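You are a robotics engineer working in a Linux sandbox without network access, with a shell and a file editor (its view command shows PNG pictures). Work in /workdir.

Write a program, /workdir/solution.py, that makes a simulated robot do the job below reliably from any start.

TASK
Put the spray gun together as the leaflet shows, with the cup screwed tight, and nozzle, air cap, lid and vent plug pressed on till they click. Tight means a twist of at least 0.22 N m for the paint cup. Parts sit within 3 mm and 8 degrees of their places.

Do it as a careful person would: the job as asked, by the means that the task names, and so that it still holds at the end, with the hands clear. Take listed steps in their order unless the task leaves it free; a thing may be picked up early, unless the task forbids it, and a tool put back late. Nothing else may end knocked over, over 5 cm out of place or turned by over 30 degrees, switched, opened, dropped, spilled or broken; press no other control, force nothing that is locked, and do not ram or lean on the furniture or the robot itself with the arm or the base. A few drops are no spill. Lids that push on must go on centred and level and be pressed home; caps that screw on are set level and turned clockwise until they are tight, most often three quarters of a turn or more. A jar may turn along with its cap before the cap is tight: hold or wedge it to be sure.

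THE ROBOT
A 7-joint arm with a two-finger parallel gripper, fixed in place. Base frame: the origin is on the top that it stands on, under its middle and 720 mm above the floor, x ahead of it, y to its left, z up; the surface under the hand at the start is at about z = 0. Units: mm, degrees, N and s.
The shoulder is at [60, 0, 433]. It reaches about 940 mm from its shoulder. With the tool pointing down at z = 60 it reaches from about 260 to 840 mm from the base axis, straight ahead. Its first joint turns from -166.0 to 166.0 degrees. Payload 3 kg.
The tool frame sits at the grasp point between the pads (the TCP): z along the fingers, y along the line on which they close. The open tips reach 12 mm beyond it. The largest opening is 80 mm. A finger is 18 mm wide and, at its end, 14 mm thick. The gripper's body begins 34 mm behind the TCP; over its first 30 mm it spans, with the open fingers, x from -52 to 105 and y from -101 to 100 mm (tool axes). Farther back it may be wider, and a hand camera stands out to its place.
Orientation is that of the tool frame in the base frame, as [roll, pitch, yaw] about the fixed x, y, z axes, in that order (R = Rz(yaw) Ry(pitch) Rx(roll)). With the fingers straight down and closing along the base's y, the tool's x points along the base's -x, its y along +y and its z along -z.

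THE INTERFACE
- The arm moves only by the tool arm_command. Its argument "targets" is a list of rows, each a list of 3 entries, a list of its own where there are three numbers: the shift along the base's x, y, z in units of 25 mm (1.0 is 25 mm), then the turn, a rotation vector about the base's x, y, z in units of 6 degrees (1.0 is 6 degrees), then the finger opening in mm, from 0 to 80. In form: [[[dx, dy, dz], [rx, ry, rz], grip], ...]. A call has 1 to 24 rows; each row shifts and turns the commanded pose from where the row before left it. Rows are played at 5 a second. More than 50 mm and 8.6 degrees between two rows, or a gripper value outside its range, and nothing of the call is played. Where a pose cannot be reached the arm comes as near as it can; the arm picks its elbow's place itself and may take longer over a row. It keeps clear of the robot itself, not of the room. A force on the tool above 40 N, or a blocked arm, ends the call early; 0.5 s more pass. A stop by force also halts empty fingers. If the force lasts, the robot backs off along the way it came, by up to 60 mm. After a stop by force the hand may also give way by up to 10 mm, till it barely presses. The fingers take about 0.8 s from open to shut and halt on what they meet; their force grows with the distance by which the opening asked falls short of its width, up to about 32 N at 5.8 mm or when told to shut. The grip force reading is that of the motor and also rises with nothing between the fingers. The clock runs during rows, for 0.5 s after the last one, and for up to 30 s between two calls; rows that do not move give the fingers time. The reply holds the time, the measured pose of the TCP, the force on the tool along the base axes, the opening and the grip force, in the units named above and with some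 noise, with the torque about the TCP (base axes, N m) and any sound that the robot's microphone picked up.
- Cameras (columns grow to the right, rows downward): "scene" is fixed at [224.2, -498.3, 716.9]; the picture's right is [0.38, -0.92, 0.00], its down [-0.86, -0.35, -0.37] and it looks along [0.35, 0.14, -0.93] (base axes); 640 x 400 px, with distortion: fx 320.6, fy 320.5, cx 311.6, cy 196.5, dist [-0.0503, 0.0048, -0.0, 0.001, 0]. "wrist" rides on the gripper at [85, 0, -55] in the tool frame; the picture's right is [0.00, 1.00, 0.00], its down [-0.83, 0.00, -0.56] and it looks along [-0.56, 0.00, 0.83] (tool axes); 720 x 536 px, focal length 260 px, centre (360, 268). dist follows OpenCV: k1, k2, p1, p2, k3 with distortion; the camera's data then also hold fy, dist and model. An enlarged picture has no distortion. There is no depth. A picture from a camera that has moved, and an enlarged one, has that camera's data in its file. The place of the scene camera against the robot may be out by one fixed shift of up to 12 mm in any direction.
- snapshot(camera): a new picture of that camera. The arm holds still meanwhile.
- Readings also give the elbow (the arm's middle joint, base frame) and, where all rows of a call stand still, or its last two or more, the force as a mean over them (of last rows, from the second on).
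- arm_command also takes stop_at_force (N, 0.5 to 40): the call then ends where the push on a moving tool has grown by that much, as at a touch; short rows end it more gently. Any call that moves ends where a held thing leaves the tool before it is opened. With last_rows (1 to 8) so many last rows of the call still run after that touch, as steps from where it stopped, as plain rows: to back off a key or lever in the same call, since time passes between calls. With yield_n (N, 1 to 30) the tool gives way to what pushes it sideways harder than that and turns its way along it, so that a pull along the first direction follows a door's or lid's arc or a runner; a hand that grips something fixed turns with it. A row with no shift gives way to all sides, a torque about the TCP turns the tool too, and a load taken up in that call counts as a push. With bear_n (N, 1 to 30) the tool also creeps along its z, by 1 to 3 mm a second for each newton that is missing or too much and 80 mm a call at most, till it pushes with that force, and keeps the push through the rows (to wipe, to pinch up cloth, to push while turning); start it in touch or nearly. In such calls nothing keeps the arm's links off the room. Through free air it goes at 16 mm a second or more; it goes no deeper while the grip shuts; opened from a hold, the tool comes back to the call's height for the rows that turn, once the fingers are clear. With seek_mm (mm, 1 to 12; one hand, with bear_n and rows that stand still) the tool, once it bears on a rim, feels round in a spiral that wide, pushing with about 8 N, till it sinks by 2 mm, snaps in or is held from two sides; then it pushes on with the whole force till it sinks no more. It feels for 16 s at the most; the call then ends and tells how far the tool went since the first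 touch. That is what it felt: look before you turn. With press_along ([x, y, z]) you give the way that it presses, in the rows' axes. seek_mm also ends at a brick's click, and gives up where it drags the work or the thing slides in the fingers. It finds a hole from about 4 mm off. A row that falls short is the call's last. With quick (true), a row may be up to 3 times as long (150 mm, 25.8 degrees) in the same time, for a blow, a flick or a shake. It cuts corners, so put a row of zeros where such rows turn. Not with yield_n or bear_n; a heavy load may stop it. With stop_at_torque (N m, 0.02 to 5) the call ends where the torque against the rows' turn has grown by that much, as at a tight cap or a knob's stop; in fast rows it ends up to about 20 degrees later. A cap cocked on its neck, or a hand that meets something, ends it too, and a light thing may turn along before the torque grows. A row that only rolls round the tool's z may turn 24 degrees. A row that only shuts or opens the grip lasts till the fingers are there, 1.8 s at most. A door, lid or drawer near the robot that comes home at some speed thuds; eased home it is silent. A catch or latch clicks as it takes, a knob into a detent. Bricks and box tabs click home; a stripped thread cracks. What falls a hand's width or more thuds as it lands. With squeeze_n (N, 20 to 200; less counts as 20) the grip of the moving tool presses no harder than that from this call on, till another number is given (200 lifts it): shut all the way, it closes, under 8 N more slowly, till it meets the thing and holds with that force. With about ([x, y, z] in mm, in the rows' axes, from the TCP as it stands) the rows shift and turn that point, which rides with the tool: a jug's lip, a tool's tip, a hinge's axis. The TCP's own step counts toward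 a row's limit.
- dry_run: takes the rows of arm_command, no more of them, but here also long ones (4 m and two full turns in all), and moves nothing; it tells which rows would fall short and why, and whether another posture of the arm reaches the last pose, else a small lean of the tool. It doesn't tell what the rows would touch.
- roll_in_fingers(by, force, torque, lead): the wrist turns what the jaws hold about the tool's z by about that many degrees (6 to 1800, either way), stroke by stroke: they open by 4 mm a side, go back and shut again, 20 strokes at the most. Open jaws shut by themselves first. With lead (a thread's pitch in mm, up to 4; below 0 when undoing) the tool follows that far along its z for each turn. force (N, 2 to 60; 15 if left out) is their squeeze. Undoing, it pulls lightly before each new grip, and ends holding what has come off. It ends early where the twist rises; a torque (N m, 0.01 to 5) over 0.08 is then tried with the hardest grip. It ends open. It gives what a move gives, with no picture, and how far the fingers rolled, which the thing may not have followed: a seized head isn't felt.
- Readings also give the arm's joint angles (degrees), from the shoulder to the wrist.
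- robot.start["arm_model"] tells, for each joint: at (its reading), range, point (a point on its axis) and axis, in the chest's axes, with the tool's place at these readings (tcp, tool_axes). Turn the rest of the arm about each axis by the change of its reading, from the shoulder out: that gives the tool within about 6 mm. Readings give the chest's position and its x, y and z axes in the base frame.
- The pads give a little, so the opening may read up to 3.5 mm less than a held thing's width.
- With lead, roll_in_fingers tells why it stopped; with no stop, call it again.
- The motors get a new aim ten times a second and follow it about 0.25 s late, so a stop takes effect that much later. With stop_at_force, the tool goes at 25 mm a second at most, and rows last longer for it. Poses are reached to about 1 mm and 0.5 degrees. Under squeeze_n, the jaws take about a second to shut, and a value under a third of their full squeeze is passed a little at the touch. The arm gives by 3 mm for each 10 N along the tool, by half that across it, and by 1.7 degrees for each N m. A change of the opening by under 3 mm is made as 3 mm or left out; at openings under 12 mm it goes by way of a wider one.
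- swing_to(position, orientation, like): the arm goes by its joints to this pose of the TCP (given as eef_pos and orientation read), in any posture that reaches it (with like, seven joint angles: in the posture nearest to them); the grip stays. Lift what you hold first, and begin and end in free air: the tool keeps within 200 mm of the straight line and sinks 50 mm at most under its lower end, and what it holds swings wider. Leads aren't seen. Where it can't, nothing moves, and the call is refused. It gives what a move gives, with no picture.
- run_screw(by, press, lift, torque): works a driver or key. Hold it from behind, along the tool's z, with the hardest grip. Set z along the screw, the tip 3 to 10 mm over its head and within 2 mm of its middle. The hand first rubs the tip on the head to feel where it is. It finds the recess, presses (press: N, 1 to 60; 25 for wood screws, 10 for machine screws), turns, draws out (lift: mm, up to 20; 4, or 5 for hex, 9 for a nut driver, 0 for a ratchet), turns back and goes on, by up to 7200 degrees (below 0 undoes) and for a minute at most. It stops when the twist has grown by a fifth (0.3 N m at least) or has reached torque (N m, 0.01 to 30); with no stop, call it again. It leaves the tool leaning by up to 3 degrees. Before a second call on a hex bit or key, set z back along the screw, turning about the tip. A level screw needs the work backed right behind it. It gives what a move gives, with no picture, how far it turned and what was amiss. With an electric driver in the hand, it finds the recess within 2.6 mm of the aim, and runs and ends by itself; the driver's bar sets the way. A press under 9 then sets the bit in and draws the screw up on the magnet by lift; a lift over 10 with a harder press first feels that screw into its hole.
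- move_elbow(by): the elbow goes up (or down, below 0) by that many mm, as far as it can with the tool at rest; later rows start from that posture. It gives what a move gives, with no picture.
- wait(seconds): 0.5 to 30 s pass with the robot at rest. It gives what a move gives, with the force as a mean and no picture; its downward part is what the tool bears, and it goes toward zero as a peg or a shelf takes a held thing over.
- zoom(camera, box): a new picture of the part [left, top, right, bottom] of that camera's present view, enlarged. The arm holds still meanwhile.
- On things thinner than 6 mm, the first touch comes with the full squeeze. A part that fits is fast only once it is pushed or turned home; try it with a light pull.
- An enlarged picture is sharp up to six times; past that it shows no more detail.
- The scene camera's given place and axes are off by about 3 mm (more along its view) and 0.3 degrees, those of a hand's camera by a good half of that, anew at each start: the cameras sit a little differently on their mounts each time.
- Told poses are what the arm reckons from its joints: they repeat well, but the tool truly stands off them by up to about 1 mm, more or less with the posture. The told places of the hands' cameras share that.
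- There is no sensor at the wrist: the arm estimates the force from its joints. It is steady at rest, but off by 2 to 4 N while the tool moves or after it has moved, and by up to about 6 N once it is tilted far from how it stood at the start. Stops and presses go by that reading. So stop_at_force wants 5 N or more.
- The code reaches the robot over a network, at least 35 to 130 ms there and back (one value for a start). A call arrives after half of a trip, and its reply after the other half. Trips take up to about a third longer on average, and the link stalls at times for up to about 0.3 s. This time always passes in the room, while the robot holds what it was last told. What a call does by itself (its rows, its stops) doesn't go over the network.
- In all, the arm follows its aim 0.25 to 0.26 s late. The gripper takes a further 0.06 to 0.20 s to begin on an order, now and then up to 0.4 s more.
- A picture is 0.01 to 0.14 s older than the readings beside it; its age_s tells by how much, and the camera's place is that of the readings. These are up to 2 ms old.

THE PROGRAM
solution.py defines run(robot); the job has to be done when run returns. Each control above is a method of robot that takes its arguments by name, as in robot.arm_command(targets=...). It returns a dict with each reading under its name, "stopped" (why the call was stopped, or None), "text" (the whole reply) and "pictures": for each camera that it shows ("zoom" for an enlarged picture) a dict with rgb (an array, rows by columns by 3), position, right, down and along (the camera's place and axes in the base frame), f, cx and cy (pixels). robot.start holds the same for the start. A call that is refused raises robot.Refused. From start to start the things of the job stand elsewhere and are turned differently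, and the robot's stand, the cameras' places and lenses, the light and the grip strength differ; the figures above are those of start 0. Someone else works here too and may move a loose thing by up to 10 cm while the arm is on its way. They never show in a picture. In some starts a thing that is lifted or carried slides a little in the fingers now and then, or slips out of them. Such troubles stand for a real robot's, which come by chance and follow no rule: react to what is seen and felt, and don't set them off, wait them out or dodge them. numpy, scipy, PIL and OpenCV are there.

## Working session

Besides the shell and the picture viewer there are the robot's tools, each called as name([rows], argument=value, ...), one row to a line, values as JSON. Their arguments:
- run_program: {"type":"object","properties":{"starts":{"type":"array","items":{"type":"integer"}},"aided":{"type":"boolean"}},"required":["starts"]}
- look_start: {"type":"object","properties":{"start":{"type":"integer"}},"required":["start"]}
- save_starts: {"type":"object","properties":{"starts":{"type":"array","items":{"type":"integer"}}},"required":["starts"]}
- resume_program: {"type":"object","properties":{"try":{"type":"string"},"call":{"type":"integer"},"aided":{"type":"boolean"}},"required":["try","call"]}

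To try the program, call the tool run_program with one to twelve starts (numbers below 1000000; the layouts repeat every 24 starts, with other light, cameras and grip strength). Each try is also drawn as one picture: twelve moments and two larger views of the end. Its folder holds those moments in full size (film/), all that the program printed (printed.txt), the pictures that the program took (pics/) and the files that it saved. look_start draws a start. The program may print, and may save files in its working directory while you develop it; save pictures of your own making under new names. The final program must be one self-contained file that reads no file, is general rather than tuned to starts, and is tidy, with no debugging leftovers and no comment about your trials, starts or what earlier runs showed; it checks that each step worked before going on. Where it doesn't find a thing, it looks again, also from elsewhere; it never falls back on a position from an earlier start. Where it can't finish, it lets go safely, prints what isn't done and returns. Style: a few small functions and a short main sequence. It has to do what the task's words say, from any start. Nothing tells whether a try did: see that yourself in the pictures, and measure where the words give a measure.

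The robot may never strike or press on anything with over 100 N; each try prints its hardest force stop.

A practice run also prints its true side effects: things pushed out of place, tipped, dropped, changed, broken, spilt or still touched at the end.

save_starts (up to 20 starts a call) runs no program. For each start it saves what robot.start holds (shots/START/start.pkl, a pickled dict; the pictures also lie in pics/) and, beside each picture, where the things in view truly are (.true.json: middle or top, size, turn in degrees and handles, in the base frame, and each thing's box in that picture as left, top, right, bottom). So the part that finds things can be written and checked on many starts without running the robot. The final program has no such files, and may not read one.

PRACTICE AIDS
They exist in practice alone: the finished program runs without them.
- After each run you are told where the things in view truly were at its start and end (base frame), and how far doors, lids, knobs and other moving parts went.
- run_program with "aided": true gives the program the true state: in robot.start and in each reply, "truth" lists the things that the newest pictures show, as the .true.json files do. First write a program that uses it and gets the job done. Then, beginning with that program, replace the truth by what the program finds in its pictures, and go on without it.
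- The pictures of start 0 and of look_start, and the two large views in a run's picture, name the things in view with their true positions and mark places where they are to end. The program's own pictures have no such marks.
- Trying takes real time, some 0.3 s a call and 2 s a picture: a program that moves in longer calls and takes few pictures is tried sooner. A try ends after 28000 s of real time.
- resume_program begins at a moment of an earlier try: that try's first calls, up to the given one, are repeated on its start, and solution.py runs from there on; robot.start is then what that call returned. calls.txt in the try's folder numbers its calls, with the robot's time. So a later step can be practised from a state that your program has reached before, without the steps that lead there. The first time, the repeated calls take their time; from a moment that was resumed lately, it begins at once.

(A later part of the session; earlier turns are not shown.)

```bash
cd /workdir; cat src/70_assembling.py src/80_main.py
```

```text
# ---------------------------------------------------------------- putting parts on the gun

TIGHT = 0.33
PITCH = 1.5


def feel_in(job, part, seat, seek):
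    """Push the part in the fingers into its socket, feeling round for it if need be; tells whether it will stay."""
    arm, inward = job.arm, -seat[:3, 2]

    def proud():
        return local(seat, (arm.pose @ arm.held)[:3, 3])[2]

    arm.line(shift(inward * (part.seat.clear - part.seat.meets)) @ arm.aim, step=4, stop_at_force=7)
    arm.push(inward, 8, proud() + 4)
    if proud() > part.seat.stays + 0.7 * bool(part.press):
        arm.bear(inward, 10, seek_mm=seek)
    for force in (15, 21, 27) if part.press else [0]:
        if force:
            arm.push(inward, force)
        seen = look_on_gun(job, part, proud())
        left = proud() if seen is None else seen[2, 3]
        if left < part.seat.stays or left > part.seat.meets - 1.2:
            break
    return left < part.seat.stays


def put_on(job, part):
    """Bring the part in the fingers to its socket, put it in as far as the grip can, and let go."""
    arm, seat = job.arm, job.seat(part)
    options = ways_to_set(job.room, part, seat_goal(part, seat), arm.held, least=-2)
    roll = inverse(seat @ upright(part.seat.proud)) @ options[arm.carry_to_best(options)][1][2] @ arm.held

    def tool_at(distance):
        return seat @ upright(distance) @ roll @ inverse(arm.held)

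    for seek in (2.5, 4.0, 6.0):
        arm.move(tool_at(part.seat.clear + 7), step=10)
        before = arm.held
        if not look_in_hand(job) or norm(difference(before, arm.held)[1]) > 14:
            raise Trouble("it has slipped in the fingers")
        seat, _ = look_at_seat(job, part)
        arm.move(tool_at(part.seat.clear + 2), step=4)
        arm.settle(tool_at(part.seat.clear + 2))
        if feel_in(job, part, seat, seek):
            let_go(job, job.mounted)
            return
    arm.move(tool_at(part.seat.clear + STAND_OFF), step=10)
    raise Trouble("it does not go into its socket")


def press_home(job, part):
    """Press a part home with the fingers: with their tips from above, with their sides along the barrel."""
    arm, seat, (face, opening, clicks) = job.arm, job.seat(part), part.press
    out = seat[:3, 2]
    if out[2] > 0.5:
        touches = [frame(carry(seat, (face + 12) * Z), -Z, heading(yaw)) for yaw in range(0, 360, 15)]
    else:
        touches = [frame(carry(seat, (face + 8.8) * Z) + 3.2 * Z, -Z, side * out) for side in (1, -1)]
    start = local(seat, job.mounted[part][:3, 3])[2] + 7
    ways = [[shift(out * (start + 10) + 30 * Z) @ touch, shift(out * start) @ touch, touch] for touch in touches]
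    fingers, body = least_gaps(job.room, np.array(ways), part, opening, opening)
    options = [(max(0, 1 - gap / 10), way) for way, gap, near in zip(ways, body, fingers) if gap > 2 and near > 0]
    above, near, touch = options[arm.go_to_best(options)][1]
    arm.grip(opening)
    arm.move(shift(out * 10) @ near, step=15)
    arm.move(near, step=5)
    arm.settle(near)
    arm.push(-out, 7, start + 3)
    for force in (24, 32, 38) if clicks else (16, 24, 32):
        arm.push(-out, force)
        short = (arm.pose[:3, 3] - touch[:3, 3]) @ out
        if short < -2.5 or ("snap" in arm.heard if clicks else short < 1.0):
            break
    arm.move(shift(out * 10) @ near, step=8)
    arm.move(above)
    arm.grip(80)
    return abs(short) < (2.5 if "snap" in arm.heard else 1.3)


def screw_tight(job, part):
    """Take the cup from above and turn it clockwise till the twist says that it is tight."""
    arm, pose = job.arm, job.mounted[part]
    top = frame(carry(job.seat(part), (local(job.seat(part), pose[:3, 3])[2] + 72) * Z), -Z)
    options = [(0.0, [shift(45 * Z) @ top @ spin(Z, start)] + [top @ spin(Z, start + turn) for turn in range(0, 121, 30)])
               for start in range(0, 360, 30)]
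    arm.move(options[arm.go_to_best(options)][1][1], step=5, stop_at_force=10)
    arm.grip(0)
    arm.bear(-Z, 5)
    for _ in range(6):
        stopped = arm.call("roll_in_fingers", by=720, force=30, torque=TIGHT, lead=PITCH)["stopped"]
        arm.opening = 80.0
        if stopped:
            break
    arm.rest()
    arm.move(frame(arm.pose[:3, 3] + 55 * Z, -Z, arm.pose[:3, 0]), step=11)
    return "torque asked for" in (stopped or "")


def is_home(job, part):
    """Look at a part on the gun, and tell whether it sits on its seat."""
    seen = inspect(job, part)
    if seen is None:
        raise Trouble("it is not on the gun")
    return abs(seen[2, 3]) < (1.3 if part is SEAL else 2.0) and angle_between(seen[:3, 2], Z) < 6


def make_fast(job, part):
    """Press or screw a part that is on the gun home, and see that it is."""
    clicked = "snap" in job.arm.heard or not part.press or not part.press.clicks
    if not is_home(job, part) or not clicked or part is CUP:
        fast = screw_tight(job, part) if part is CUP else part.press and press_home(job, part)
        if not is_home(job, part) or not fast:
            raise Trouble("it is not home")
    job.note(part, job.seat(part), job.mounted)


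def get_clear(job):
    """After trouble, take the hand back out into free air."""
    arm = job.arm
    if not arm.part and arm.opening == 0 and arm.width > 3:
        arm.grip(min(80, arm.width + 9))
    balls = arm.balls()
    ways = [shift(30 * direction) for direction in (-arm.pose[:3, 2], Z, job.bench.gun[:3, 0])]
    gaps = [job.room.tool_gap(np.array([arm.pose, shift(way[:3, 3] / 3) @ arm.pose, way @ arm.pose]), balls) for way in ways]
    if gaps[0][0] < 12:
        arm.line(ways[np.argmax([gap[1:].sum() for gap in gaps])] @ arm.pose, step=5, stop_at_force=15)


def assemble(job, part):
    """Put one part on and make it fast, trying again as long as there is hope."""
    job.arm.heard = ""
    for _ in range(7):
        try:
            if not job.arm.part and part not in job.loose and norm(job.arm.pose[:3, 3] - job.seat(part)[:3, 3]) < 150:
                inspect(job, part)
            if part not in job.mounted:
                fetch(job, part)
                job.arm.heard = ""
                put_on(job, part)
            make_fast(job, part)
            return
        except Trouble as trouble:
            print(f"Trouble with the {part.name}: {trouble}.")
            get_clear(job)
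    raise Trouble(f"the {part.name} would not go on")


# ---------------------------------------------------------------- the job

def learn_bench(job):
    calibrate_camera(job.arm)
    job.bench = Bench(job.room, find_gun(job.arm))
    measure_leaflet(job)
    measure_gun(job)
    survey(job, PARTS)


def leave(job):
    """Lay down what is still in the fingers, and lift the open hand clear of the work."""
    arm = job.arm
    try:
        if arm.part:
            lay_down(job)
        arm.grip(80)
        if job.bench:
            go_to_view(arm, carry(job.bench.gun, [(0, -60, 150)]), 330)
    except Trouble as trouble:
        print(f"The hand could not be parked: {trouble}.")


def run(robot):
    job, left = Job(robot), list(PARTS)
    try:
        learn_bench(job)
        while left:
            assemble(job, left[0])
            print(f"The {left.pop(0).name} is on.")
    except Trouble as trouble:
        print(f"Stopped, as {trouble}. Not done: {', '.join(part.name for part in left)}.")
    leave(job)
```

```bash
cd /workdir; cat src/60_looking.py src/65_handling.py
```

```text
# ---------------------------------------------------------------- looking at the work

GOOD_FIT = 0.5


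class Job:
    """The arm, and what is known of the work: the poses of the loose parts and of those on the gun."""

    def __init__(self, robot):
        self.room = Room(robot.start["pictures"]["scene"]["position"])
        self.arm = Arm(robot, self.room)
        self.bench = None
        self.loose, self.mounted = {}, {}

    def seat(self, part):
        return self.bench.gun @ part.seat.pose

    def forget(self, part):
        for known in (self.loose, self.mounted):
            known.pop(part, None)
        self.room.things.pop(part.name, None)

    def note(self, part, pose, known):
        self.forget(part)
        known[part] = pose
        self.room.things[part.name] = part.blocks(pose)

    def covers(self, *without):
        """The blocks that can hide things on the table."""
        return self.room.blocks(["table", "fixtures", "wall", *(part.name for part in [*self.loose, *without])])

    def assembly(self, without):
        """The lathes of the gun and of the parts on it, in the gun's frame."""
        return GUN.lathes + [lathe.at(inverse(self.bench.gun) @ pose) for part, pose in self.mounted.items()
                             if part is not without for lathe in part.shape.lathes]


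def go_to_view(arm, points, distance, covers=(), weights=None, tilt=0.0, axis=Z):
    """Bring the hand camera to where it sees the points from about that tilt off the axis, with little in the way."""
    target, options = (points.min(0) + points.max(0)) / 2, []
    for slant, side in [(0, 0)] + [(slant, side) for slant in (15, 30, 45, 60) for side in range(0, 360, 30)]:
        look = carry(spin(heading(side), slant), -Z)
        hidden = np.average(shadowed(target - look * distance, points, covers), weights=weights)
        cost = abs(angle_between(-look, axis) - tilt) / (15 if tilt < 45 else 5) + 12 * hidden
        options += [(cost, [tool_for_view(target, look, heading(up), distance)]) for up in range(0, 360, 30)]
    gaps = arm.room.tool_gap(np.array([poses[0] for _, poses in options]), arm.balls())
    arm.go_to_best([option for option, gap in zip(options, gaps) if gap > 12])


def calibrate_camera(arm):
    """Find how the hand camera really sits on the tool, from the finger pads."""
    for _ in range(3):
        mount, share = mount_from_pads(arm.picture(carry(arm.pose, grid([-9, 9], [-56, 56], [-8, 12]))))
        if share > 0.6:
            arm.mount = mount
            return
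        arm.line(arm.pose @ spin(Z, 25))


def find_gun(arm):
    """The rough pose of the gun: glimpsed from afar, and confirmed from above."""
    pictures = [Picture(shot) for shot in arm.robot.start["pictures"].values()]
    for bearing in (0, 50, -50, 100, -100, 0):
        glimpses = sorted((matches[0] for picture in pictures for matches in gun_sightings(picture)), key=lambda seen: -seen.score)
        for glimpse in [seen for seen in glimpses if seen.score > 0.15 and norm(seen.pose[:3, 3]) < 950][:3]:
            around = glimpse.pose[:3, 3] + grid([-130, 130], [-130, 130], [110])
            go_to_view(arm, around, 330)
            picture = arm.picture(around)
            found = [confirmed(matches, GUN, picture, (5, 5, 0.5, 0.05, 0.05, 6), 7) for matches in gun_sightings(picture)[:3]]
            if found and max(seen.share for seen in found) > 0.45:
                return max(found, key=lambda seen: seen.share).pose
        go_to_view(arm, 480 * heading(bearing)[None], 560)
        pictures = [arm.picture(), Picture(arm.call("snapshot", camera="scene")["pictures"]["scene"])]
    raise Trouble("the gun was not found")


def measure_gun(job):
    """Measure the gun closely, from three sides of one place above it."""
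    arm, gun, pictures = job.arm, job.bench.gun, []
    above = frame(carry(gun, 215 * Z), -Z, gun[:3, 0])
    options = [(abs(start) % 90 / 45, [above @ spin(Z, start + turn) for turn in range(-90, 91, 30)]) for start in range(0, 360, 45)]
    options = [option for option in options if job.room.tool_gap(np.array(option[1]), arm.balls()).min() > 10]
    for pose in options[arm.go_to_best(options)][1][::3]:
        arm.move(pose, turn=20)
        pictures.append(arm.picture(carry(gun, grid([-100, 50], [-18, 18], [110, 162]))))
    gun, share = fit(GUN, gun, pictures, (3, 3, 2, 0.05, 0.05, 2), 4)
    if share < 0.45:
        raise Trouble("the gun could not be measured")
    job.bench = Bench(job.room, gun)


def measure_leaflet(job):
    """Take the colour of the table, and find the leaflet, which stands somewhere behind the gun."""
    arm, gun = job.arm, job.bench.gun
    job.room.things["leaflet"] = [box(gun @ shift((0, 90, 0)) @ spin(X, -27), (-330, 0, 0), (330, 200, 305))]
    table = carry(gun, grid(np.arange(-450, 450, 15), np.arange(-280, 120, 15), [0]))
    for tilt in (0, 25, 40):
        go_to_view(arm, carry(gun, grid([-250, 0, 250], [-100, 200], [0])), 520, tilt=tilt)
        picture = arm.picture()
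        columns, rows = picture.project(table[picture.shows(table, STAND)]).astype(int).T
        arm.table_colour = picture.table_colour = np.median(picture.rgb[rows, columns], 0)
        leaflet = find_leaflet(picture, gun)
        if leaflet.score > 0.3:
            job.room.things["leaflet"] = leaflet_blocks(leaflet.pose)
            return


def identify(job, picture, parts):
    """Note those of the parts that a picture shows; what looks like two of them goes to the better match."""
    found = [(seen, part) for part in parts for seen in part_sightings(picture, part, job.bench, job.covers())]
    for seen, part in sorted(found, key=lambda pair: -pair[0].score):
        taken = any(norm(other.middle(pose) - part.middle(seen.pose)) < 0.8 * max(other.radius, part.radius)
                    for other, pose in job.loose.items())
        if seen.score > 0.42 and part not in job.loose and not taken:
            seen = seen if seen.score > 0.64 else look_closely(job, part, seen.pose)
            if seen:
                job.note(part, seen.pose, job.loose)


def look_closely(job, part, pose):
    """Look for a part round a pose, from near by and from more than one side if need be."""
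    for tilt in (10, 40):
        go_to_view(job.arm, carry(pose, part.skin), 200, job.covers(part), tilt=tilt)
        seen = best_sighting(job, part, job.arm.picture(part.corners(pose, 25)))
        if seen.score > 0.52:
            return seen
    return None


def best_sighting(job, part, picture):
    others = [block for other, pose in job.loose.items() if other is not part for block in other.blocks(pose)]
    found = part_sightings(picture, part, job.bench, job.covers(part) + others)
    return found[0] if found else Sighting(0.0, BASE)


def survey(job, parts):
    """Look over the table, the likeliest stretches first, till the parts are found."""
    plan = grid(np.arange(-630, 661, 30), np.arange(-370, 421, 30), [12])
    spots = carry(job.bench.gun, plan)
    worth = np.where((np.abs(plan[:, 0]) < 470) & (plan[:, 1] > -290) & (plan[:, 1] < 200), 1.0, 0.1)
    if len(parts) == 1:
        worth += 8 * (norm((spots - job.arm.pose[:3, 3])[:, :2]) < 150)
    worth *= ~shadowed(carry(job.bench.gun, (0, -100, 500)), spots, job.room.things["leaflet"] + STAND[1:])
    nearby = norm(spots[:, None] - spots) < 230
    for _ in range(16):
        missing = [part for part in parts if part not in job.loose]
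        if not missing:
            return
        near = nearby[np.argmax(nearby @ worth)]
        try:
            go_to_view(job.arm, spots[near], 440, job.covers(), worth[near] ** 2)
            picture = job.arm.picture(spots[near])
            worth[picture.shows(spots, job.covers())] *= 0.1
            identify(job, picture, missing)
        except Trouble as trouble:
            print("A view was left out:", trouble)
        worth[near] *= 0.7


def best_fit(shape, guesses, picture, slack, reach, **options):
    return max((fit(shape, guess, [picture], slack, reach, **options) for guess in guesses), key=lambda found: found[1])


def look_before_taking(job, part):
    """Bring the pose of a loose part up to date, with the hand right over it."""
    arm, pose = job.arm, job.loose[part]
    picture = arm.picture(part.corners(pose, 6))
    seen, share = fit(part.shape, pose, [picture], (2, 2, 0.3, 1, 1, 4), 3.5, job.covers(part))
    if share < GOOD_FIT:
        picture = arm.picture(part.corners(pose, 45))
        score, seen, _ = best_sighting(job, part, picture)
        if score < 0.5:
            job.forget(part)
            raise Trouble("it is no longer where it was")
    rolled = with_horns(picture, seen) if part is CAP else None
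    job.note(part, seen if rolled is None else rolled, job.loose)


def look_in_hand(job):
    """Measure how the part sits in the fingers; tells whether it could be made out."""
    arm, part = job.arm, job.arm.part
    pose, covers = arm.pose @ arm.held, job.room.things["gun"]
    picture = arm.picture(part.corners(pose, 6))
    seen, share = fit(part.shape, pose, [picture], (1, 0.5, 1, 1, 6, 1), 2.5, covers, axes=arm.pose)
    if share < GOOD_FIT or norm(part.middle(seen) - part.middle(pose)) > 1.5:
        pivot = arm.pose @ shift(PAD_MIDDLE)
        guesses = [pivot @ shift(slide) @ spin(Y, turn) @ inverse(pivot) @ pose for turn in (0, -15, 15, -35, 35)
                   for slide in (0 * Z, 5 * Z, -5 * Z, 5 * X, -5 * X)]
        seen, share = best_fit(part.shape, guesses + [seen], picture, (3, 1, 3, 3, 10, 3), 3.5, covers=covers,
                               size_doubt=0.012, axes=arm.pose)
    if share > 0.4:
        rolled = with_horns(picture, seen) if part is CAP else None
        arm.held = inverse(arm.pose) @ (seen if rolled is None else rolled)
    return share > 0.4


def look_at_seat(job, part):
    """The seat of a part as the hand camera sees it from where it is, and the picture that shows it."""
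    arm, gun, seat = job.arm, job.bench.gun, job.seat(part)
    picture = arm.picture(carry(seat, grid([-30, 30], [-30, 30], [-30, part.length + 10])))
    covers = part.blocks(arm.pose @ arm.held if arm.part else job.mounted.get(part, seat))
    aside = 0.3 + angle_between(arm.pose[:3, 2], -Z) / 120
    shape = Shape(job.assembly(part), blocks=GUN.blocks)
    seen, share = fit(shape, gun, [picture], (aside, aside, 0.8, 0.03, 0.03, 0.1), 2.2, covers)
    return (seen @ part.seat.pose if share > 0.3 else seat), picture


def look_on_gun(job, part, expected=0.0):
    """The pose of a part on the gun, relative to its seat, or None if it is not seen there."""
    seat, picture = look_at_seat(job, part)
    fitted = []
    for proud in np.arange(0, part.seat.meets + 1, 3):
        screens = [lathe.at(inverse(part.seat.pose @ upright(proud))) for lathe in job.assembly(part)]
        shape = Shape(part.shape.lathes, screens=screens)
        pose, share = fit(shape, seat @ upright(proud), [picture], (0.4, 0.4, 2, 3, 3, 4), 2.2, axes=seat)
        fitted.append((share - 0.005 * abs(proud - expected), pose, shape))
    share, pose, shape = max(fitted, key=lambda found: found[0])
    colour = coloured(picture, part, shape, pose)
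    rolled = with_horns(picture, pose) if part is CAP else None
    if share > 0.55 and colour > 0.1 or share > 0.35 and colour > 0.5:
        return inverse(seat) @ (pose if rolled is None else rolled)
    return None


def inspect(job, part):
    """Look from near by and from the side for a part on the gun, and note whether and where it is there."""
    arm, seat = job.arm, job.seat(part)
    sight = carry(arm.pose, arm.mount[:3, 3]) - part.middle(seat)
    if norm(sight) > 220 or not 35 < angle_between(sight, seat[:3, 2]) < 75 or arm.opening < 80:
        arm.grip(80)
        go_to_view(arm, part.middle(seat)[None], 170, tilt=50, axis=seat[:3, 2])
    seen = look_on_gun(job, part)
    if seen is None:
        job.forget(part)
    else:
        job.note(part, seat @ seen, job.mounted)
    return seen


# ---------------------------------------------------------------- taking parts and laying them down

def tilts_for_laying(part, pose):
    """The tilts at which to lay a part down: as it lies now, but first, if that is upside down, so that it tips over."""
    same = min(part.tilts, key=lambda tilt: abs(tilt - angle_between(pose[:3, 2], Z)))
    return [same - 90, same - 75, same - 60, same] if same > 120 else [same]


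def choose_taking(job, part):
    """Plans for taking a loose part, and the goal to lay it at first if it cannot well go straight on the gun."""
    pose = job.loose[part]
    direct = plan_taking(job.arm, part, pose, seat_goal(part, job.seat(part)))
    if direct and direct[0].cost < 8:
        return direct, None
    for tilt in tilts_for_laying(part, pose):
        goal = table_goal(job.room, job.bench, part, tilt, pose[:3, 3])
        moves = plan_taking(job.arm, part, pose, goal, loose=True)
        if moves and (not direct or moves[0].cost < direct[0].cost - 3):
            return moves, goal
    if not direct:
        raise Trouble("there is no way to take it")
    return direct, None


def hover(arm, plans):
    """Bring the open hand over a part, by the first plan that the arm can get to."""
    arm.grip(80)
    for plan in plans[:4]:
        try:
            arm.travel(hovering(plan.tool), plan.posture)
            return plan
        except NoWay as trouble:
            problem = trouble
    raise problem


def carried_along(part, before, after):
    """The shift and turn on the table that take a part from one pose to the other."""
    start, end = part.middle(before), part.middle(after)
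    lying = abs(before[2, 2]) < 0.97
    turn = np.degrees(np.arctan2(np.cross(before[:3, 2], after[:3, 2])[2], before[:2, 2] @ after[:2, 2])) if lying else 0.0
    return shift([end[0], end[1], start[2]]) @ spin(Z, turn) @ shift(-start)


def close_on(job, part, plan):
    """Go down on a part from above it, shut the fingers and lift it."""
    arm, tool = job.arm, plan.tool
    arm.grip(plan.opening)
    arm.move(backed(tool, 24), stop_at_force=12)
    arm.move(backed(tool, 5), step=5, stop_at_force=8)
    arm.settle(backed(tool, 5))
    arm.line(backed(arm.aim, -5), step=1.7, stop_at_force=7)
    if norm(arm.pose[:3, 3] - tool[:3, 3]) > 3:
        raise Trouble("the fingers met something")
    arm.grip(0)
    arm.rest()
    arm.part, arm.held = part, shift([1, 0, 1] * local(arm.pose, tool[:3, 3])) @ plan.held
    job.forget(part)
    arm.move(shift(LIFT * Z) @ tool, step=5)
    arm.move(hovering(tool), step=15)


def take(job, part):
    """Take a loose part; gives the goal at which to lay it down first, if any."""
    plans, goal = choose_taking(job, part)
    for _ in range(4):
        pose = job.loose[part]
        plan = hover(job.arm, plans)
        look_before_taking(job, part)
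        seen = job.loose[part]
        change = carried_along(part, pose, seen)
        tool = change @ plan.tool
        expected = change @ pose
        fingers, body = least_gaps(job.room, np.array([[backed(tool, back) for back in (0, 8, 20)]]), part, plan.opening, part.width)
        if (norm(part.middle(seen) - part.middle(pose)) < 6 and angle_between(seen[:3, 2], pose[:3, 2]) < 8
                and (part is not CAP or norm(np.cross(seen[:3, 0], expected[:3, 0])) < 0.1) and fingers > 0.2 and body > 1):
            close_on(job, part, plan._replace(tool=tool))
            return goal
        plans, goal = choose_taking(job, part)
    raise Trouble("it does not hold still")


def let_go(job, known):
    """Open the fingers, note where the part is left, and take the hand away."""
    arm, part = job.arm, job.arm.part
    job.note(part, arm.pose @ arm.held, known)
    arm.part = None
    arm.grip(min(80, arm.width + 9))
    arm.move(backed(arm.pose, BACK_OFF), step=11)
    arm.grip(80)


def lay_down(job, goal=None):
    """Lay the part in the hand gently on an open spot of the table."""
    arm, part = job.arm, job.arm.part
    goals = [goal] if goal else []
    goals += [table_goal(job.room, job.bench, part, tilt, arm.pose[:3, 3])
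              for tilt in sorted(part.tilts, key=lambda tilt: abs(tilt - angle_between(part.seat.pose[:3, 2], Z)))]
    for drop in (0, 4, 10, 25):
        for goal in goals:
            options = ways_to_set(job.room, part, goal._replace(poses=shift(drop * Z) @ goal.poses), arm.held)
            if arm.choose(options, effort=1):
                tool = options[arm.carry_to_best(options)][1][2]
                arm.move(shift(6 * Z) @ tool, step=5, stop_at_force=10)
                arm.line(shift(-1.5 * Z) @ tool, step=1.5, stop_at_force=6)
                let_go(job, job.loose)
                return
    raise Trouble("there is no way to lay it down")


def can_go_on(job, part):
    """Whether the fingers hold the part across its band, in a way that lets it go on the gun."""
    arm = job.arm
    if abs(arm.width - part.width + 0.7) > 3 or abs(arm.held[1, 2]) > 0.12:
        return False
    return bool(arm.choose(ways_to_set(job.room, part, seat_goal(part, job.seat(part)), arm.held, least=-2), effort=1))


def fetch(job, part):
    """Get a part into the fingers so that it can go on the gun."""
    for _ in range(5):
        goal = None
        if not job.arm.part:
            survey(job, [part])
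            if part not in job.loose:
                raise Trouble("it was not found")
            goal = take(job, part)
        if look_in_hand(job) and not goal and can_go_on(job, part):
            return
        lay_down(job, goal)
        seen = look_closely(job, part, job.loose[part])
        job.forget(part)
        if seen:
            job.note(part, seen.pose, job.loose)
    raise Trouble("it could not be taken the right way")
```

```bash
cd /workdir; cat src/10_geometry.py src/39_parts.py src/40_arm.py
```

```text
"""Put the spray gun together: nozzle, air cap, strainer, seal, cup, sieve, lid, vent plug.

Units are mm, N and degrees (joint angles in radians). A pose is a 4 x 4 matrix.
"""
from collections import Counter, namedtuple
from copy import copy
from functools import cached_property

import cv2
import numpy as np
from scipy.linalg import block_diag
from scipy.spatial.transform import Rotation

X, Y, Z = np.eye(3)
BASE = np.eye(4)


class Trouble(Exception):
    """A step did not go as planned."""


class NoWay(Trouble):
    """The arm finds no way to a place."""


# ---------------------------------------------------------------- geometry

def norm(v):
    return np.linalg.norm(v, axis=-1)


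def unit(v):
    v = np.asarray(v, float)
    return v / np.maximum(norm(v), 1e-9)[..., None]


def heading(degrees):
    return np.array([np.cos(np.radians(degrees)), np.sin(np.radians(degrees)), 0.0])


def angle_between(a, b):
    return np.degrees(np.arccos(np.clip((unit(a) * unit(b)).sum(-1), -1, 1)))


def shift(offset):
    pose = np.eye(4)
    pose[:3, 3] = offset
    return pose


def spin(axis, degrees):
    pose = np.eye(4)
    pose[:3, :3] = Rotation.from_rotvec(np.multiply(axis, degrees), degrees=True).as_matrix()
    return pose


def frame(origin, z, x=None):
    """The pose at origin with this z axis, and its x axis as near to x as can be."""
    z = unit(z)
    if x is None or norm(np.cross(z, x)) < 1e-6:
        x = X if abs(z[0]) < 0.9 else Y
    y = unit(np.cross(z, x))
    pose = shift(origin)
    pose[:3, :3] = np.column_stack([np.cross(y, z), y, z])
    return pose


def inverse(pose):
    return np.linalg.inv(pose)


def carry(pose, points):
    """Points given in the pose's frame, in the outer frame."""
    return np.asarray(points, float) @ pose[:3, :3].T + pose[:3, 3]


def local(pose, points):
    """Points of the outer frame, in the pose's frame."""
    return (np.asarray(points, float) - pose[:3, 3]) @ pose[:3, :3]


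def difference(start, end):
    """The shift and the rotation vector (degrees) that lead from one pose to the other."""
    turn = Rotation.from_matrix(end[:3, :3] @ start[:3, :3].T).as_rotvec(degrees=True)
    return end[:3, 3] - start[:3, 3], turn


def moved(pose, move, turn):
    """The pose, shifted and turned about its own origin by a rotation vector (degrees)."""
    return shift(pose[:3, 3] + move) @ spin(turn, 1) @ shift(-pose[:3, 3]) @ pose


def in_steps(start, end, step, turn):
    """The poses after start on the straight way to end, at most step mm and turn degrees apart."""
    move, rotation = difference(start, end)
    count = int(max(norm(move) / step, norm(rotation) / turn)) + 1
    return [moved(start, move * k / count, rotation * k / count) for k in range(1, count + 1)]


def grid(*values):
    return np.stack(np.meshgrid(*values, indexing="ij"), -1).reshape(-1, len(values)).astype(float)


# ---------------------------------------------------------------- the parts

Grasp = namedtuple("Grasp", "cost held")
PAD_MIDDLE, PAD_HALF = 3.2 * Z, 8.8

# A part's place in the gun's frame, and distances from there along its axis: where it is clear of all that is on
# the gun, where it meets its socket, how near it stays on by itself, and how near the grip can bring it.
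Seat = namedtuple("Seat", "pose clear meets stays proud")

# How the fingers press a part home: the height of the face they bear on, their opening, and whether it clicks.
Press = namedtuple("Press", "face opening clicks")


class Part:
    """A part of the gun. Its frame has the origin at the end that goes on first, and z back along its axis.

    tilts are the angles from upright at which it can rest. band is the (from, to, radius) stretch where the fingers
    hold it, and lean the best angle between the fingers and the way it goes on.
    """

    def __init__(self, name, outline, tilts, band, lean, seat, press=None, horns=False):
        self.name, self.tilts, self.band, self.lean, self.seat, self.press = name, tilts, band, lean, seat, press
        self.shape = Shape([Lathe(outline)])
        self.outline = np.array(outline + [(3, 35)] * horns, float)
        (self.radius, self.length), self.width = self.outline.max(0), 2 * band[2]
        self.rolls = (0, 180) if horns else range(0, 360, 15)
        self.slices = [(26, 35, 15.5)] * horns
        for a, b in zip(outline, outline[1:]):
            steps = np.linspace(a, b, int(abs(b[0] - a[0]) / 4) + 2)
            self.slices += [(p[1], q[1], max(p[0], q[0])) for p, q in zip(steps, steps[1:]) if q[1] > p[1]]

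    def middle(self, pose):
        return carry(pose, (0, 0, self.length / 2))

    def corners(self, pose, margin=0.0):
        sides = [-self.radius - margin, self.radius + margin]
        return carry(pose, grid(sides, sides, [-margin, self.length + margin]))

    def blocks(self, pose):
        return [rod(pose, (0, 0, low), (0, 0, high), radius) for low, high, radius in self.slices]

    @cached_property
    def skin(self):
        """Points round its outside."""
        rings = {(h, radius) for low, high, radius in self.slices for h in np.linspace(low, high, int((high - low) / 12) + 2)}
        return np.array([radius * heading(angle) + h * Z for h, radius in rings for angle in range(0, 360, 15)])

    def balls(self, pose):
        return np.column_stack([carry(pose, self.skin[::2]), np.zeros(len(self.skin) // 2)])

    def lying(self, tilt):
        """Its pose at that tilt on a level surface through the origin, with its middle on the z axis."""
        axis = carry(spin(Y, tilt), Z)
        return frame(-axis * X * self.length / 2 - Z * (self.outline @ [-axis[0], axis[2]]).min(), axis, Y)

    @cached_property
    def grasps(self):
        """For each lean of the fingers, the ways to hold it, the best first. The fingers close along its x."""
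        low, high, radius = self.band
        half, found = (high - low) / 2, {}
        offsets = grid(np.arange(-half - 11, half + 11, max(0.4, half / 8)), np.arange(-9, 9.1, 1.0))
        for lean in np.arange(-135, 136, 7.5):
            aside, _, ahead = spin(Y, lean)[:3, :3].T
            middles = offsets @ [ahead, aside]
            band = middles[:, None] + np.linspace(-half, half, 90)[:, None] * ahead
            touching = np.abs(band).max(2) < PAD_HALF - 0.4
            touch = touching.mean(1) * 2 * half / min(2 * half, 14)
            off_middle = norm((band * touching[..., None]).sum(1)) / np.maximum(touching.sum(1), 1)
            costs = 5 * np.maximum(0, 1 - touch) + (off_middle / 7) ** 2 + (offsets[:, 0] / max(half, 20)) ** 2 / 3
            found[lean] = [Grasp(costs[k], frame(PAD_MIDDLE + middles[k] + (low + half) * ahead, -ahead, Y))
                           for k in np.argsort(costs) if touch[k] > 0.5]
        return found


def upright(height):
    return shift((0, 0, height))


NOZZLE = Part(
    "nozzle", [(0, 0), (4, 0), (5, 1), (5, 7.8), (9.35, 7.8), (9.35, 18.65), (6.9, 18.65), (2.05, 21.2), (1.75, 25.75),
               (0, 25.75)],
    (0, 57, 90, 137), (8, 18.6, 9.4), -90, Seat(BARREL @ upright(38.2), 8, 8, 5.6, 3), Press(18.65, 14, True))
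CAP = Part(
    "air cap", [(13.6, 22), (13.6, 1), (14.6, 0), (17.2, 0), (17.2, 22.05), (16.9, 26.1), (2.8, 26.1), (2.8, 22)],
    (0, 90, 147), (1, 25, 17.2), -90, Seat(BARREL @ upright(38), 26, 8, 5.5, 0), Press(35, 14, True), horns=True)
STRAINER = Part(
    "strainer", [(0, 0), (5.7, 0), (5.7, 11.5), (8.5, 11.5), (8.5, 13.3), (5.45, 13.3), (5.45, 37.5), (0, 37.5)],
    (0, 97, 180), (14, 37.5, 5.5), 0, Seat(upright(149.2), 11.5, 11.5, 5, 0))
SEAL = Part(
    "seal", [(9.9, 4.5), (9.9, 0), (14.5, 0), (14.5, 4.5), (9.9, 4.5)],
    (0, 90), (0, 4.5, 14.5), 0, Seat(upright(146.5), 41, 15, 11.5, 1), Press(4.5, 22, False))
CUP = Part(
    "cup", [(10.9, 20), (10.9, 0), (14.6, 0), (14.6, 20.2), (25.1, 32.9), (25.1, 81.9), (22.8, 81.9), (22.8, 34)],
    (0, 72, 90, 180), (34, 81, 25.1), 60, Seat(upright(151), 36, 11, 6.5, 4))
SIEVE = Part(
    "sieve", [(0, 0), (16.5, 0), (21, 18), (24.8, 18), (24.8, 20), (19.45, 20), (14.75, 2.2), (4.5, 2.2), (4.5, 31.8),
              (0, 31.8)],
    (0, 65, 150, 180), (21.5, 31.8, 4.5), 0, Seat(upright(215), 18, 10, 5, 0))
LID = Part(
    "lid", [(25.3, 8), (25.3, 0), (28.4, 0), (28.4, 10), (8.5, 31.2), (8.5, 36.1), (4.9, 36.1), (3.9, 35.1), (3.9, 28)],
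    (0, 127, 180), (0, 10, 28.4), 0, Seat(upright(225), 23, 11, 5.5, 0), Press(36.1, 3, True))
PLUG = Part(
    "vent plug", [(0, 0), (2.6, 0), (3.55, 1), (3.55, 8), (7.85, 8), (7.85, 19.8), (0, 19.8)],
    (0, 58, 90, 180), (8, 19.8, 7.9), 45, Seat(upright(253.1), 8, 8, 5.0, 3), Press(19.8, 3, True))
PARTS = [NOZZLE, CAP, STRAINER, SEAL, CUP, SIEVE, LID, PLUG]

# The two square horns on the face of the air cap.
HORN_CORNERS = grid((9.2, 14.8), (-3.1, 3.1), (27.3, 33.9))
HORNS = Shape(lines=[carry(side, (a, b)) for side in (BASE, spin(Z, 180)) for a in HORN_CORNERS for b in HORN_CORNERS
                     if (a < b).sum() == 1 and (a <= b).all()],
              blocks=[box(side, (9.5, -2.8, 26), (14.5, 2.8, 33.6)) for side in (BASE, spin(Z, 180))], screens=CAP.shape.lathes)


# ---------------------------------------------------------------- the arm

MOUNT = frame((85, 0, -55), (-0.5623, 0, 0.8269), Y)
LENS = (259.6, 360.0, 268.0)
PICTURE_SIZE = np.array([720, 536])


def tool_for_view(target, look, up, distance):
    """The tool pose at which the hand camera sees the target in the part of its picture that the hand leaves free."""
    camera = frame(target - unit(look) * distance, look, np.cross(up, look)) @ spin(X, -10)
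    return camera @ inverse(MOUNT)


class Arm:
    """Moves the robot and keeps its latest readings, the part that it holds, and that part's pose in the tool frame."""

    def __init__(self, robot, room):
        self.robot, self.room = robot, room
        self.opening, self.heard, self.table_colour = 80.0, "", TABLE_COLOUR
        self.part, self.held = None, None
        self.read(robot.start)
        self.aim = self.pose
        self.told_mount = inverse(self.pose) @ Picture(robot.start["pictures"]["wrist"]).pose
        self.mount = self.told_mount

    def read(self, reply):
        self.pose = shift(reply["eef_pos"])
        self.pose[:3, :3] = Rotation.from_euler("xyz", reply["orientation"], degrees=True).as_matrix()
        self.posture = np.radians(reply["joint angles"])
        self.width = reply["gripper_width"]
        self.force = np.array(reply["ft_force"], float)

    def call(self, control, **arguments):
        try:
            reply = getattr(self.robot, control)(**arguments)
        except self.robot.Refused as refusal:
            raise NoWay(f"{control} was refused: {refusal}") from None
        self.heard += "".join(line for line in reply.get("text", "").splitlines() if line.startswith("heard"))
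        if "eef_pos" in reply:
            self.read(reply)
        if reply.get("stopped") or control in ("swing_to", "roll_in_fingers"):
            self.aim = self.pose
        if self.part and (self.width < 3 or "left the tool" in (reply.get("stopped") or "")):
            self.part = None
            raise Trouble("it is not in the fingers")
        return reply

    def balls(self):
        return np.vstack([hand_balls(self.width), self.part.balls(self.held)]) if self.part else hand_balls(self.width)

    def play(self, rows, **options):
        """Play rows of any number; gives the reason if they were stopped."""
        for first in range(0, len(rows), 24):
            stopped = self.call("arm_command", targets=rows[first:first + 24], **options)["stopped"]
            if stopped:
                return stopped
        return None

    def trace(self, poses, **options):
        """Move the arm's aim through poses, a row for each."""
        steps = [difference(a, b) for a, b in zip([self.aim, *poses], poses)]
        self.aim = poses[-1]
        return self.play([[(move / 25).tolist(), (turn / 6).tolist(), self.opening] for move, turn in steps], **options)

    def line(self, pose, step=25.0, turn=7.0, **options):
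        """Move the arm's aim straight to a pose, by at most step mm and turn degrees a row."""
        return self.trace(in_steps(self.aim, pose, step, turn), **options)

    def move(self, pose, step=25.0, **options):
        """Move straight to a pose through what should be free air."""
        for allowed in (2.5, 6.0):
            stopped = self.line(pose, step, **options)
            if stopped:
                raise Trouble("a move was stopped: " + stopped)
            if norm(self.pose[:3, 3] - pose[:3, 3]) < allowed:
                return
            self.aim = self.pose
        raise Trouble("a move fell short")

    def settle(self, pose):
        """Bring the tool exactly to a pose close by, in free air."""
        for _ in range(4):
            move, rotation = difference(self.pose, pose)
            if norm(move) < 0.3 and norm(rotation) < 0.4:
                break
            self.line(moved(self.aim, 0.7 * move, 0.7 * rotation), step=2.0, turn=2.0)

    def rest(self, count=1, **options):
        return self.play([[[0, 0, 0], [0, 0, 0], self.opening]] * count, **options)

    def push(self, direction, force, most=17.9):
        """Go on slowly along a direction till the push has grown by that force; tells whether it did."""
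        return bool(self.line(shift(most * unit(direction)) @ self.aim, step=max(0.75, most / 23.9), stop_at_force=force))

    def bear(self, direction, force, rows=3, **options):
        """Creep along a direction till the tool pushes with that force."""
        self.rest(rows, bear_n=force, press_along=unit(direction).tolist(), **options)
        self.aim = self.pose

    def grip(self, opening):
        if opening != self.opening:
            self.opening = float(opening)
            self.rest()

    def swing(self, start, goal, splits=5):
        """Swing by the joints from one posture to another; in halves if the swing is wide or the robot refuses it."""
        axes, origins = link_frames(goal[None])
        try:
            if not is_gentle(start, goal):
                raise NoWay("a swing is too wide")
            reply = self.call("swing_to", position=origins[6][0].tolist(), like=np.degrees(goal).tolist(),
                              orientation=Rotation.from_matrix(axes[6][0]).as_euler("xyz", degrees=True).tolist())
        except NoWay:
            if not splits:
                raise
            self.swing(start, (start + goal) / 2, splits - 1)
            self.swing((start + goal) / 2, goal, splits - 1)
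            return
        if reply["stopped"]:
            raise Trouble("a swing was stopped: " + reply["stopped"])

    def travel(self, pose, posture):
        """Swing to a tool pose, in this posture, round all obstacles."""
        path = self.room.route(self.posture, posture, self.balls())
        if path is None:
            raise NoWay("no free path")
        for start, goal in zip(path, path[1:]):
            self.swing(start, goal)
        if norm(self.pose[:3, 3] - pose[:3, 3]) > 5:
            raise NoWay("a swing fell short")

    def choose(self, options, balls=None, effort=40):
        """Of (cost, poses) options, the index and the first posture of the cheapest that the arm can follow."""
        balls = self.balls() if balls is None else balls
        found = []
        for index in np.argsort([cost for cost, _ in options]):
            cost, poses = options[index]
            if found and (cost > min(found)[0] or len(found) >= effort):
                break
            postures, _, costs = self.room.postures_along(poses, balls)
            if len(postures):
                costs = cost + costs + 0.1 * norm(postures - self.posture)
                found.append((costs.min(), index, postures[np.argmin(costs)]))
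        return sorted(found)

    def go_to_best(self, options):
        """Travel to the first pose of the best option that works; gives that option's index."""
        problem = NoWay("out of reach")
        for _, index, posture in self.choose(options)[:4]:
            try:
                self.travel(options[index][1][0], posture)
                return index
            except NoWay as trouble:
                problem = trouble
        raise problem

    def carry_to_best(self, options):
        """Like go_to_best, but slowly and low over the table if the arm can, since a part may slip."""
        balls, turns, found = self.balls(), [], []
        for index, (cost, poses) in enumerate(options):
            short = difference(self.pose, poses[0])[1]
            turns += [(cost + norm(turn) / 150, index, turn) for turn in (short, short - 360 * unit(short)) if norm(turn) < 250]
        for cost, index, turn in sorted(turns, key=lambda choice: choice[0])[:24]:
            if found and cost > min(found)[0] - 0.5:
                break
            way = self.room.low_way(self.pose, options[index][1][0], turn, balls)
            ends = self.room.postures_along(way, balls, self.posture[None])[1] if way else []
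            costs = self.room.postures_along(options[index][1], balls, ends)[2] if len(ends) else []
            found += [(cost + end_cost, len(found), index, way) for end_cost in costs]
        if found:
            *_, index, way = min(found)
            if self.trace(way[1:]):
                raise Trouble("it was stopped on its way")
            poses = options[index][1]
            if norm(self.pose[:3, 3] - poses[0][:3, 3]) < 5 and len(self.room.postures_along(poses, balls, self.posture[None])[0]):
                return index
        return self.go_to_best(options)

    def picture(self, points=None):
        """A picture of the hand camera at rest, enlarged so that it just holds the points."""
        self.rest()
        if points is None:
            picture = Picture(self.call("snapshot", camera="wrist")["pictures"]["wrist"])
        else:
            seen = local(self.pose @ self.mount, points)
            pixels = np.clip(LENS[0] * seen[:, :2] / np.maximum(seen[:, 2:], 20) + LENS[1:], 0, PICTURE_SIZE)
            size = PICTURE_SIZE * np.clip(((np.ptp(pixels, axis=0) + 12) / PICTURE_SIZE).max(), 1 / 6, 1)
            corner = np.clip((pixels.min(0) + pixels.max(0) - size) / 2, 0, PICTURE_SIZE - size)
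            area = np.concatenate([corner, corner + size]).round().astype(int).tolist()
            picture = Picture(self.call("zoom", camera="wrist", box=area)["pictures"]["zoom"])
        picture.tool = picture.pose @ inverse(self.told_mount)
        picture.pose = picture.tool @ self.mount
        picture.opening, picture.table_colour = self.width, self.table_colour
        return picture
```

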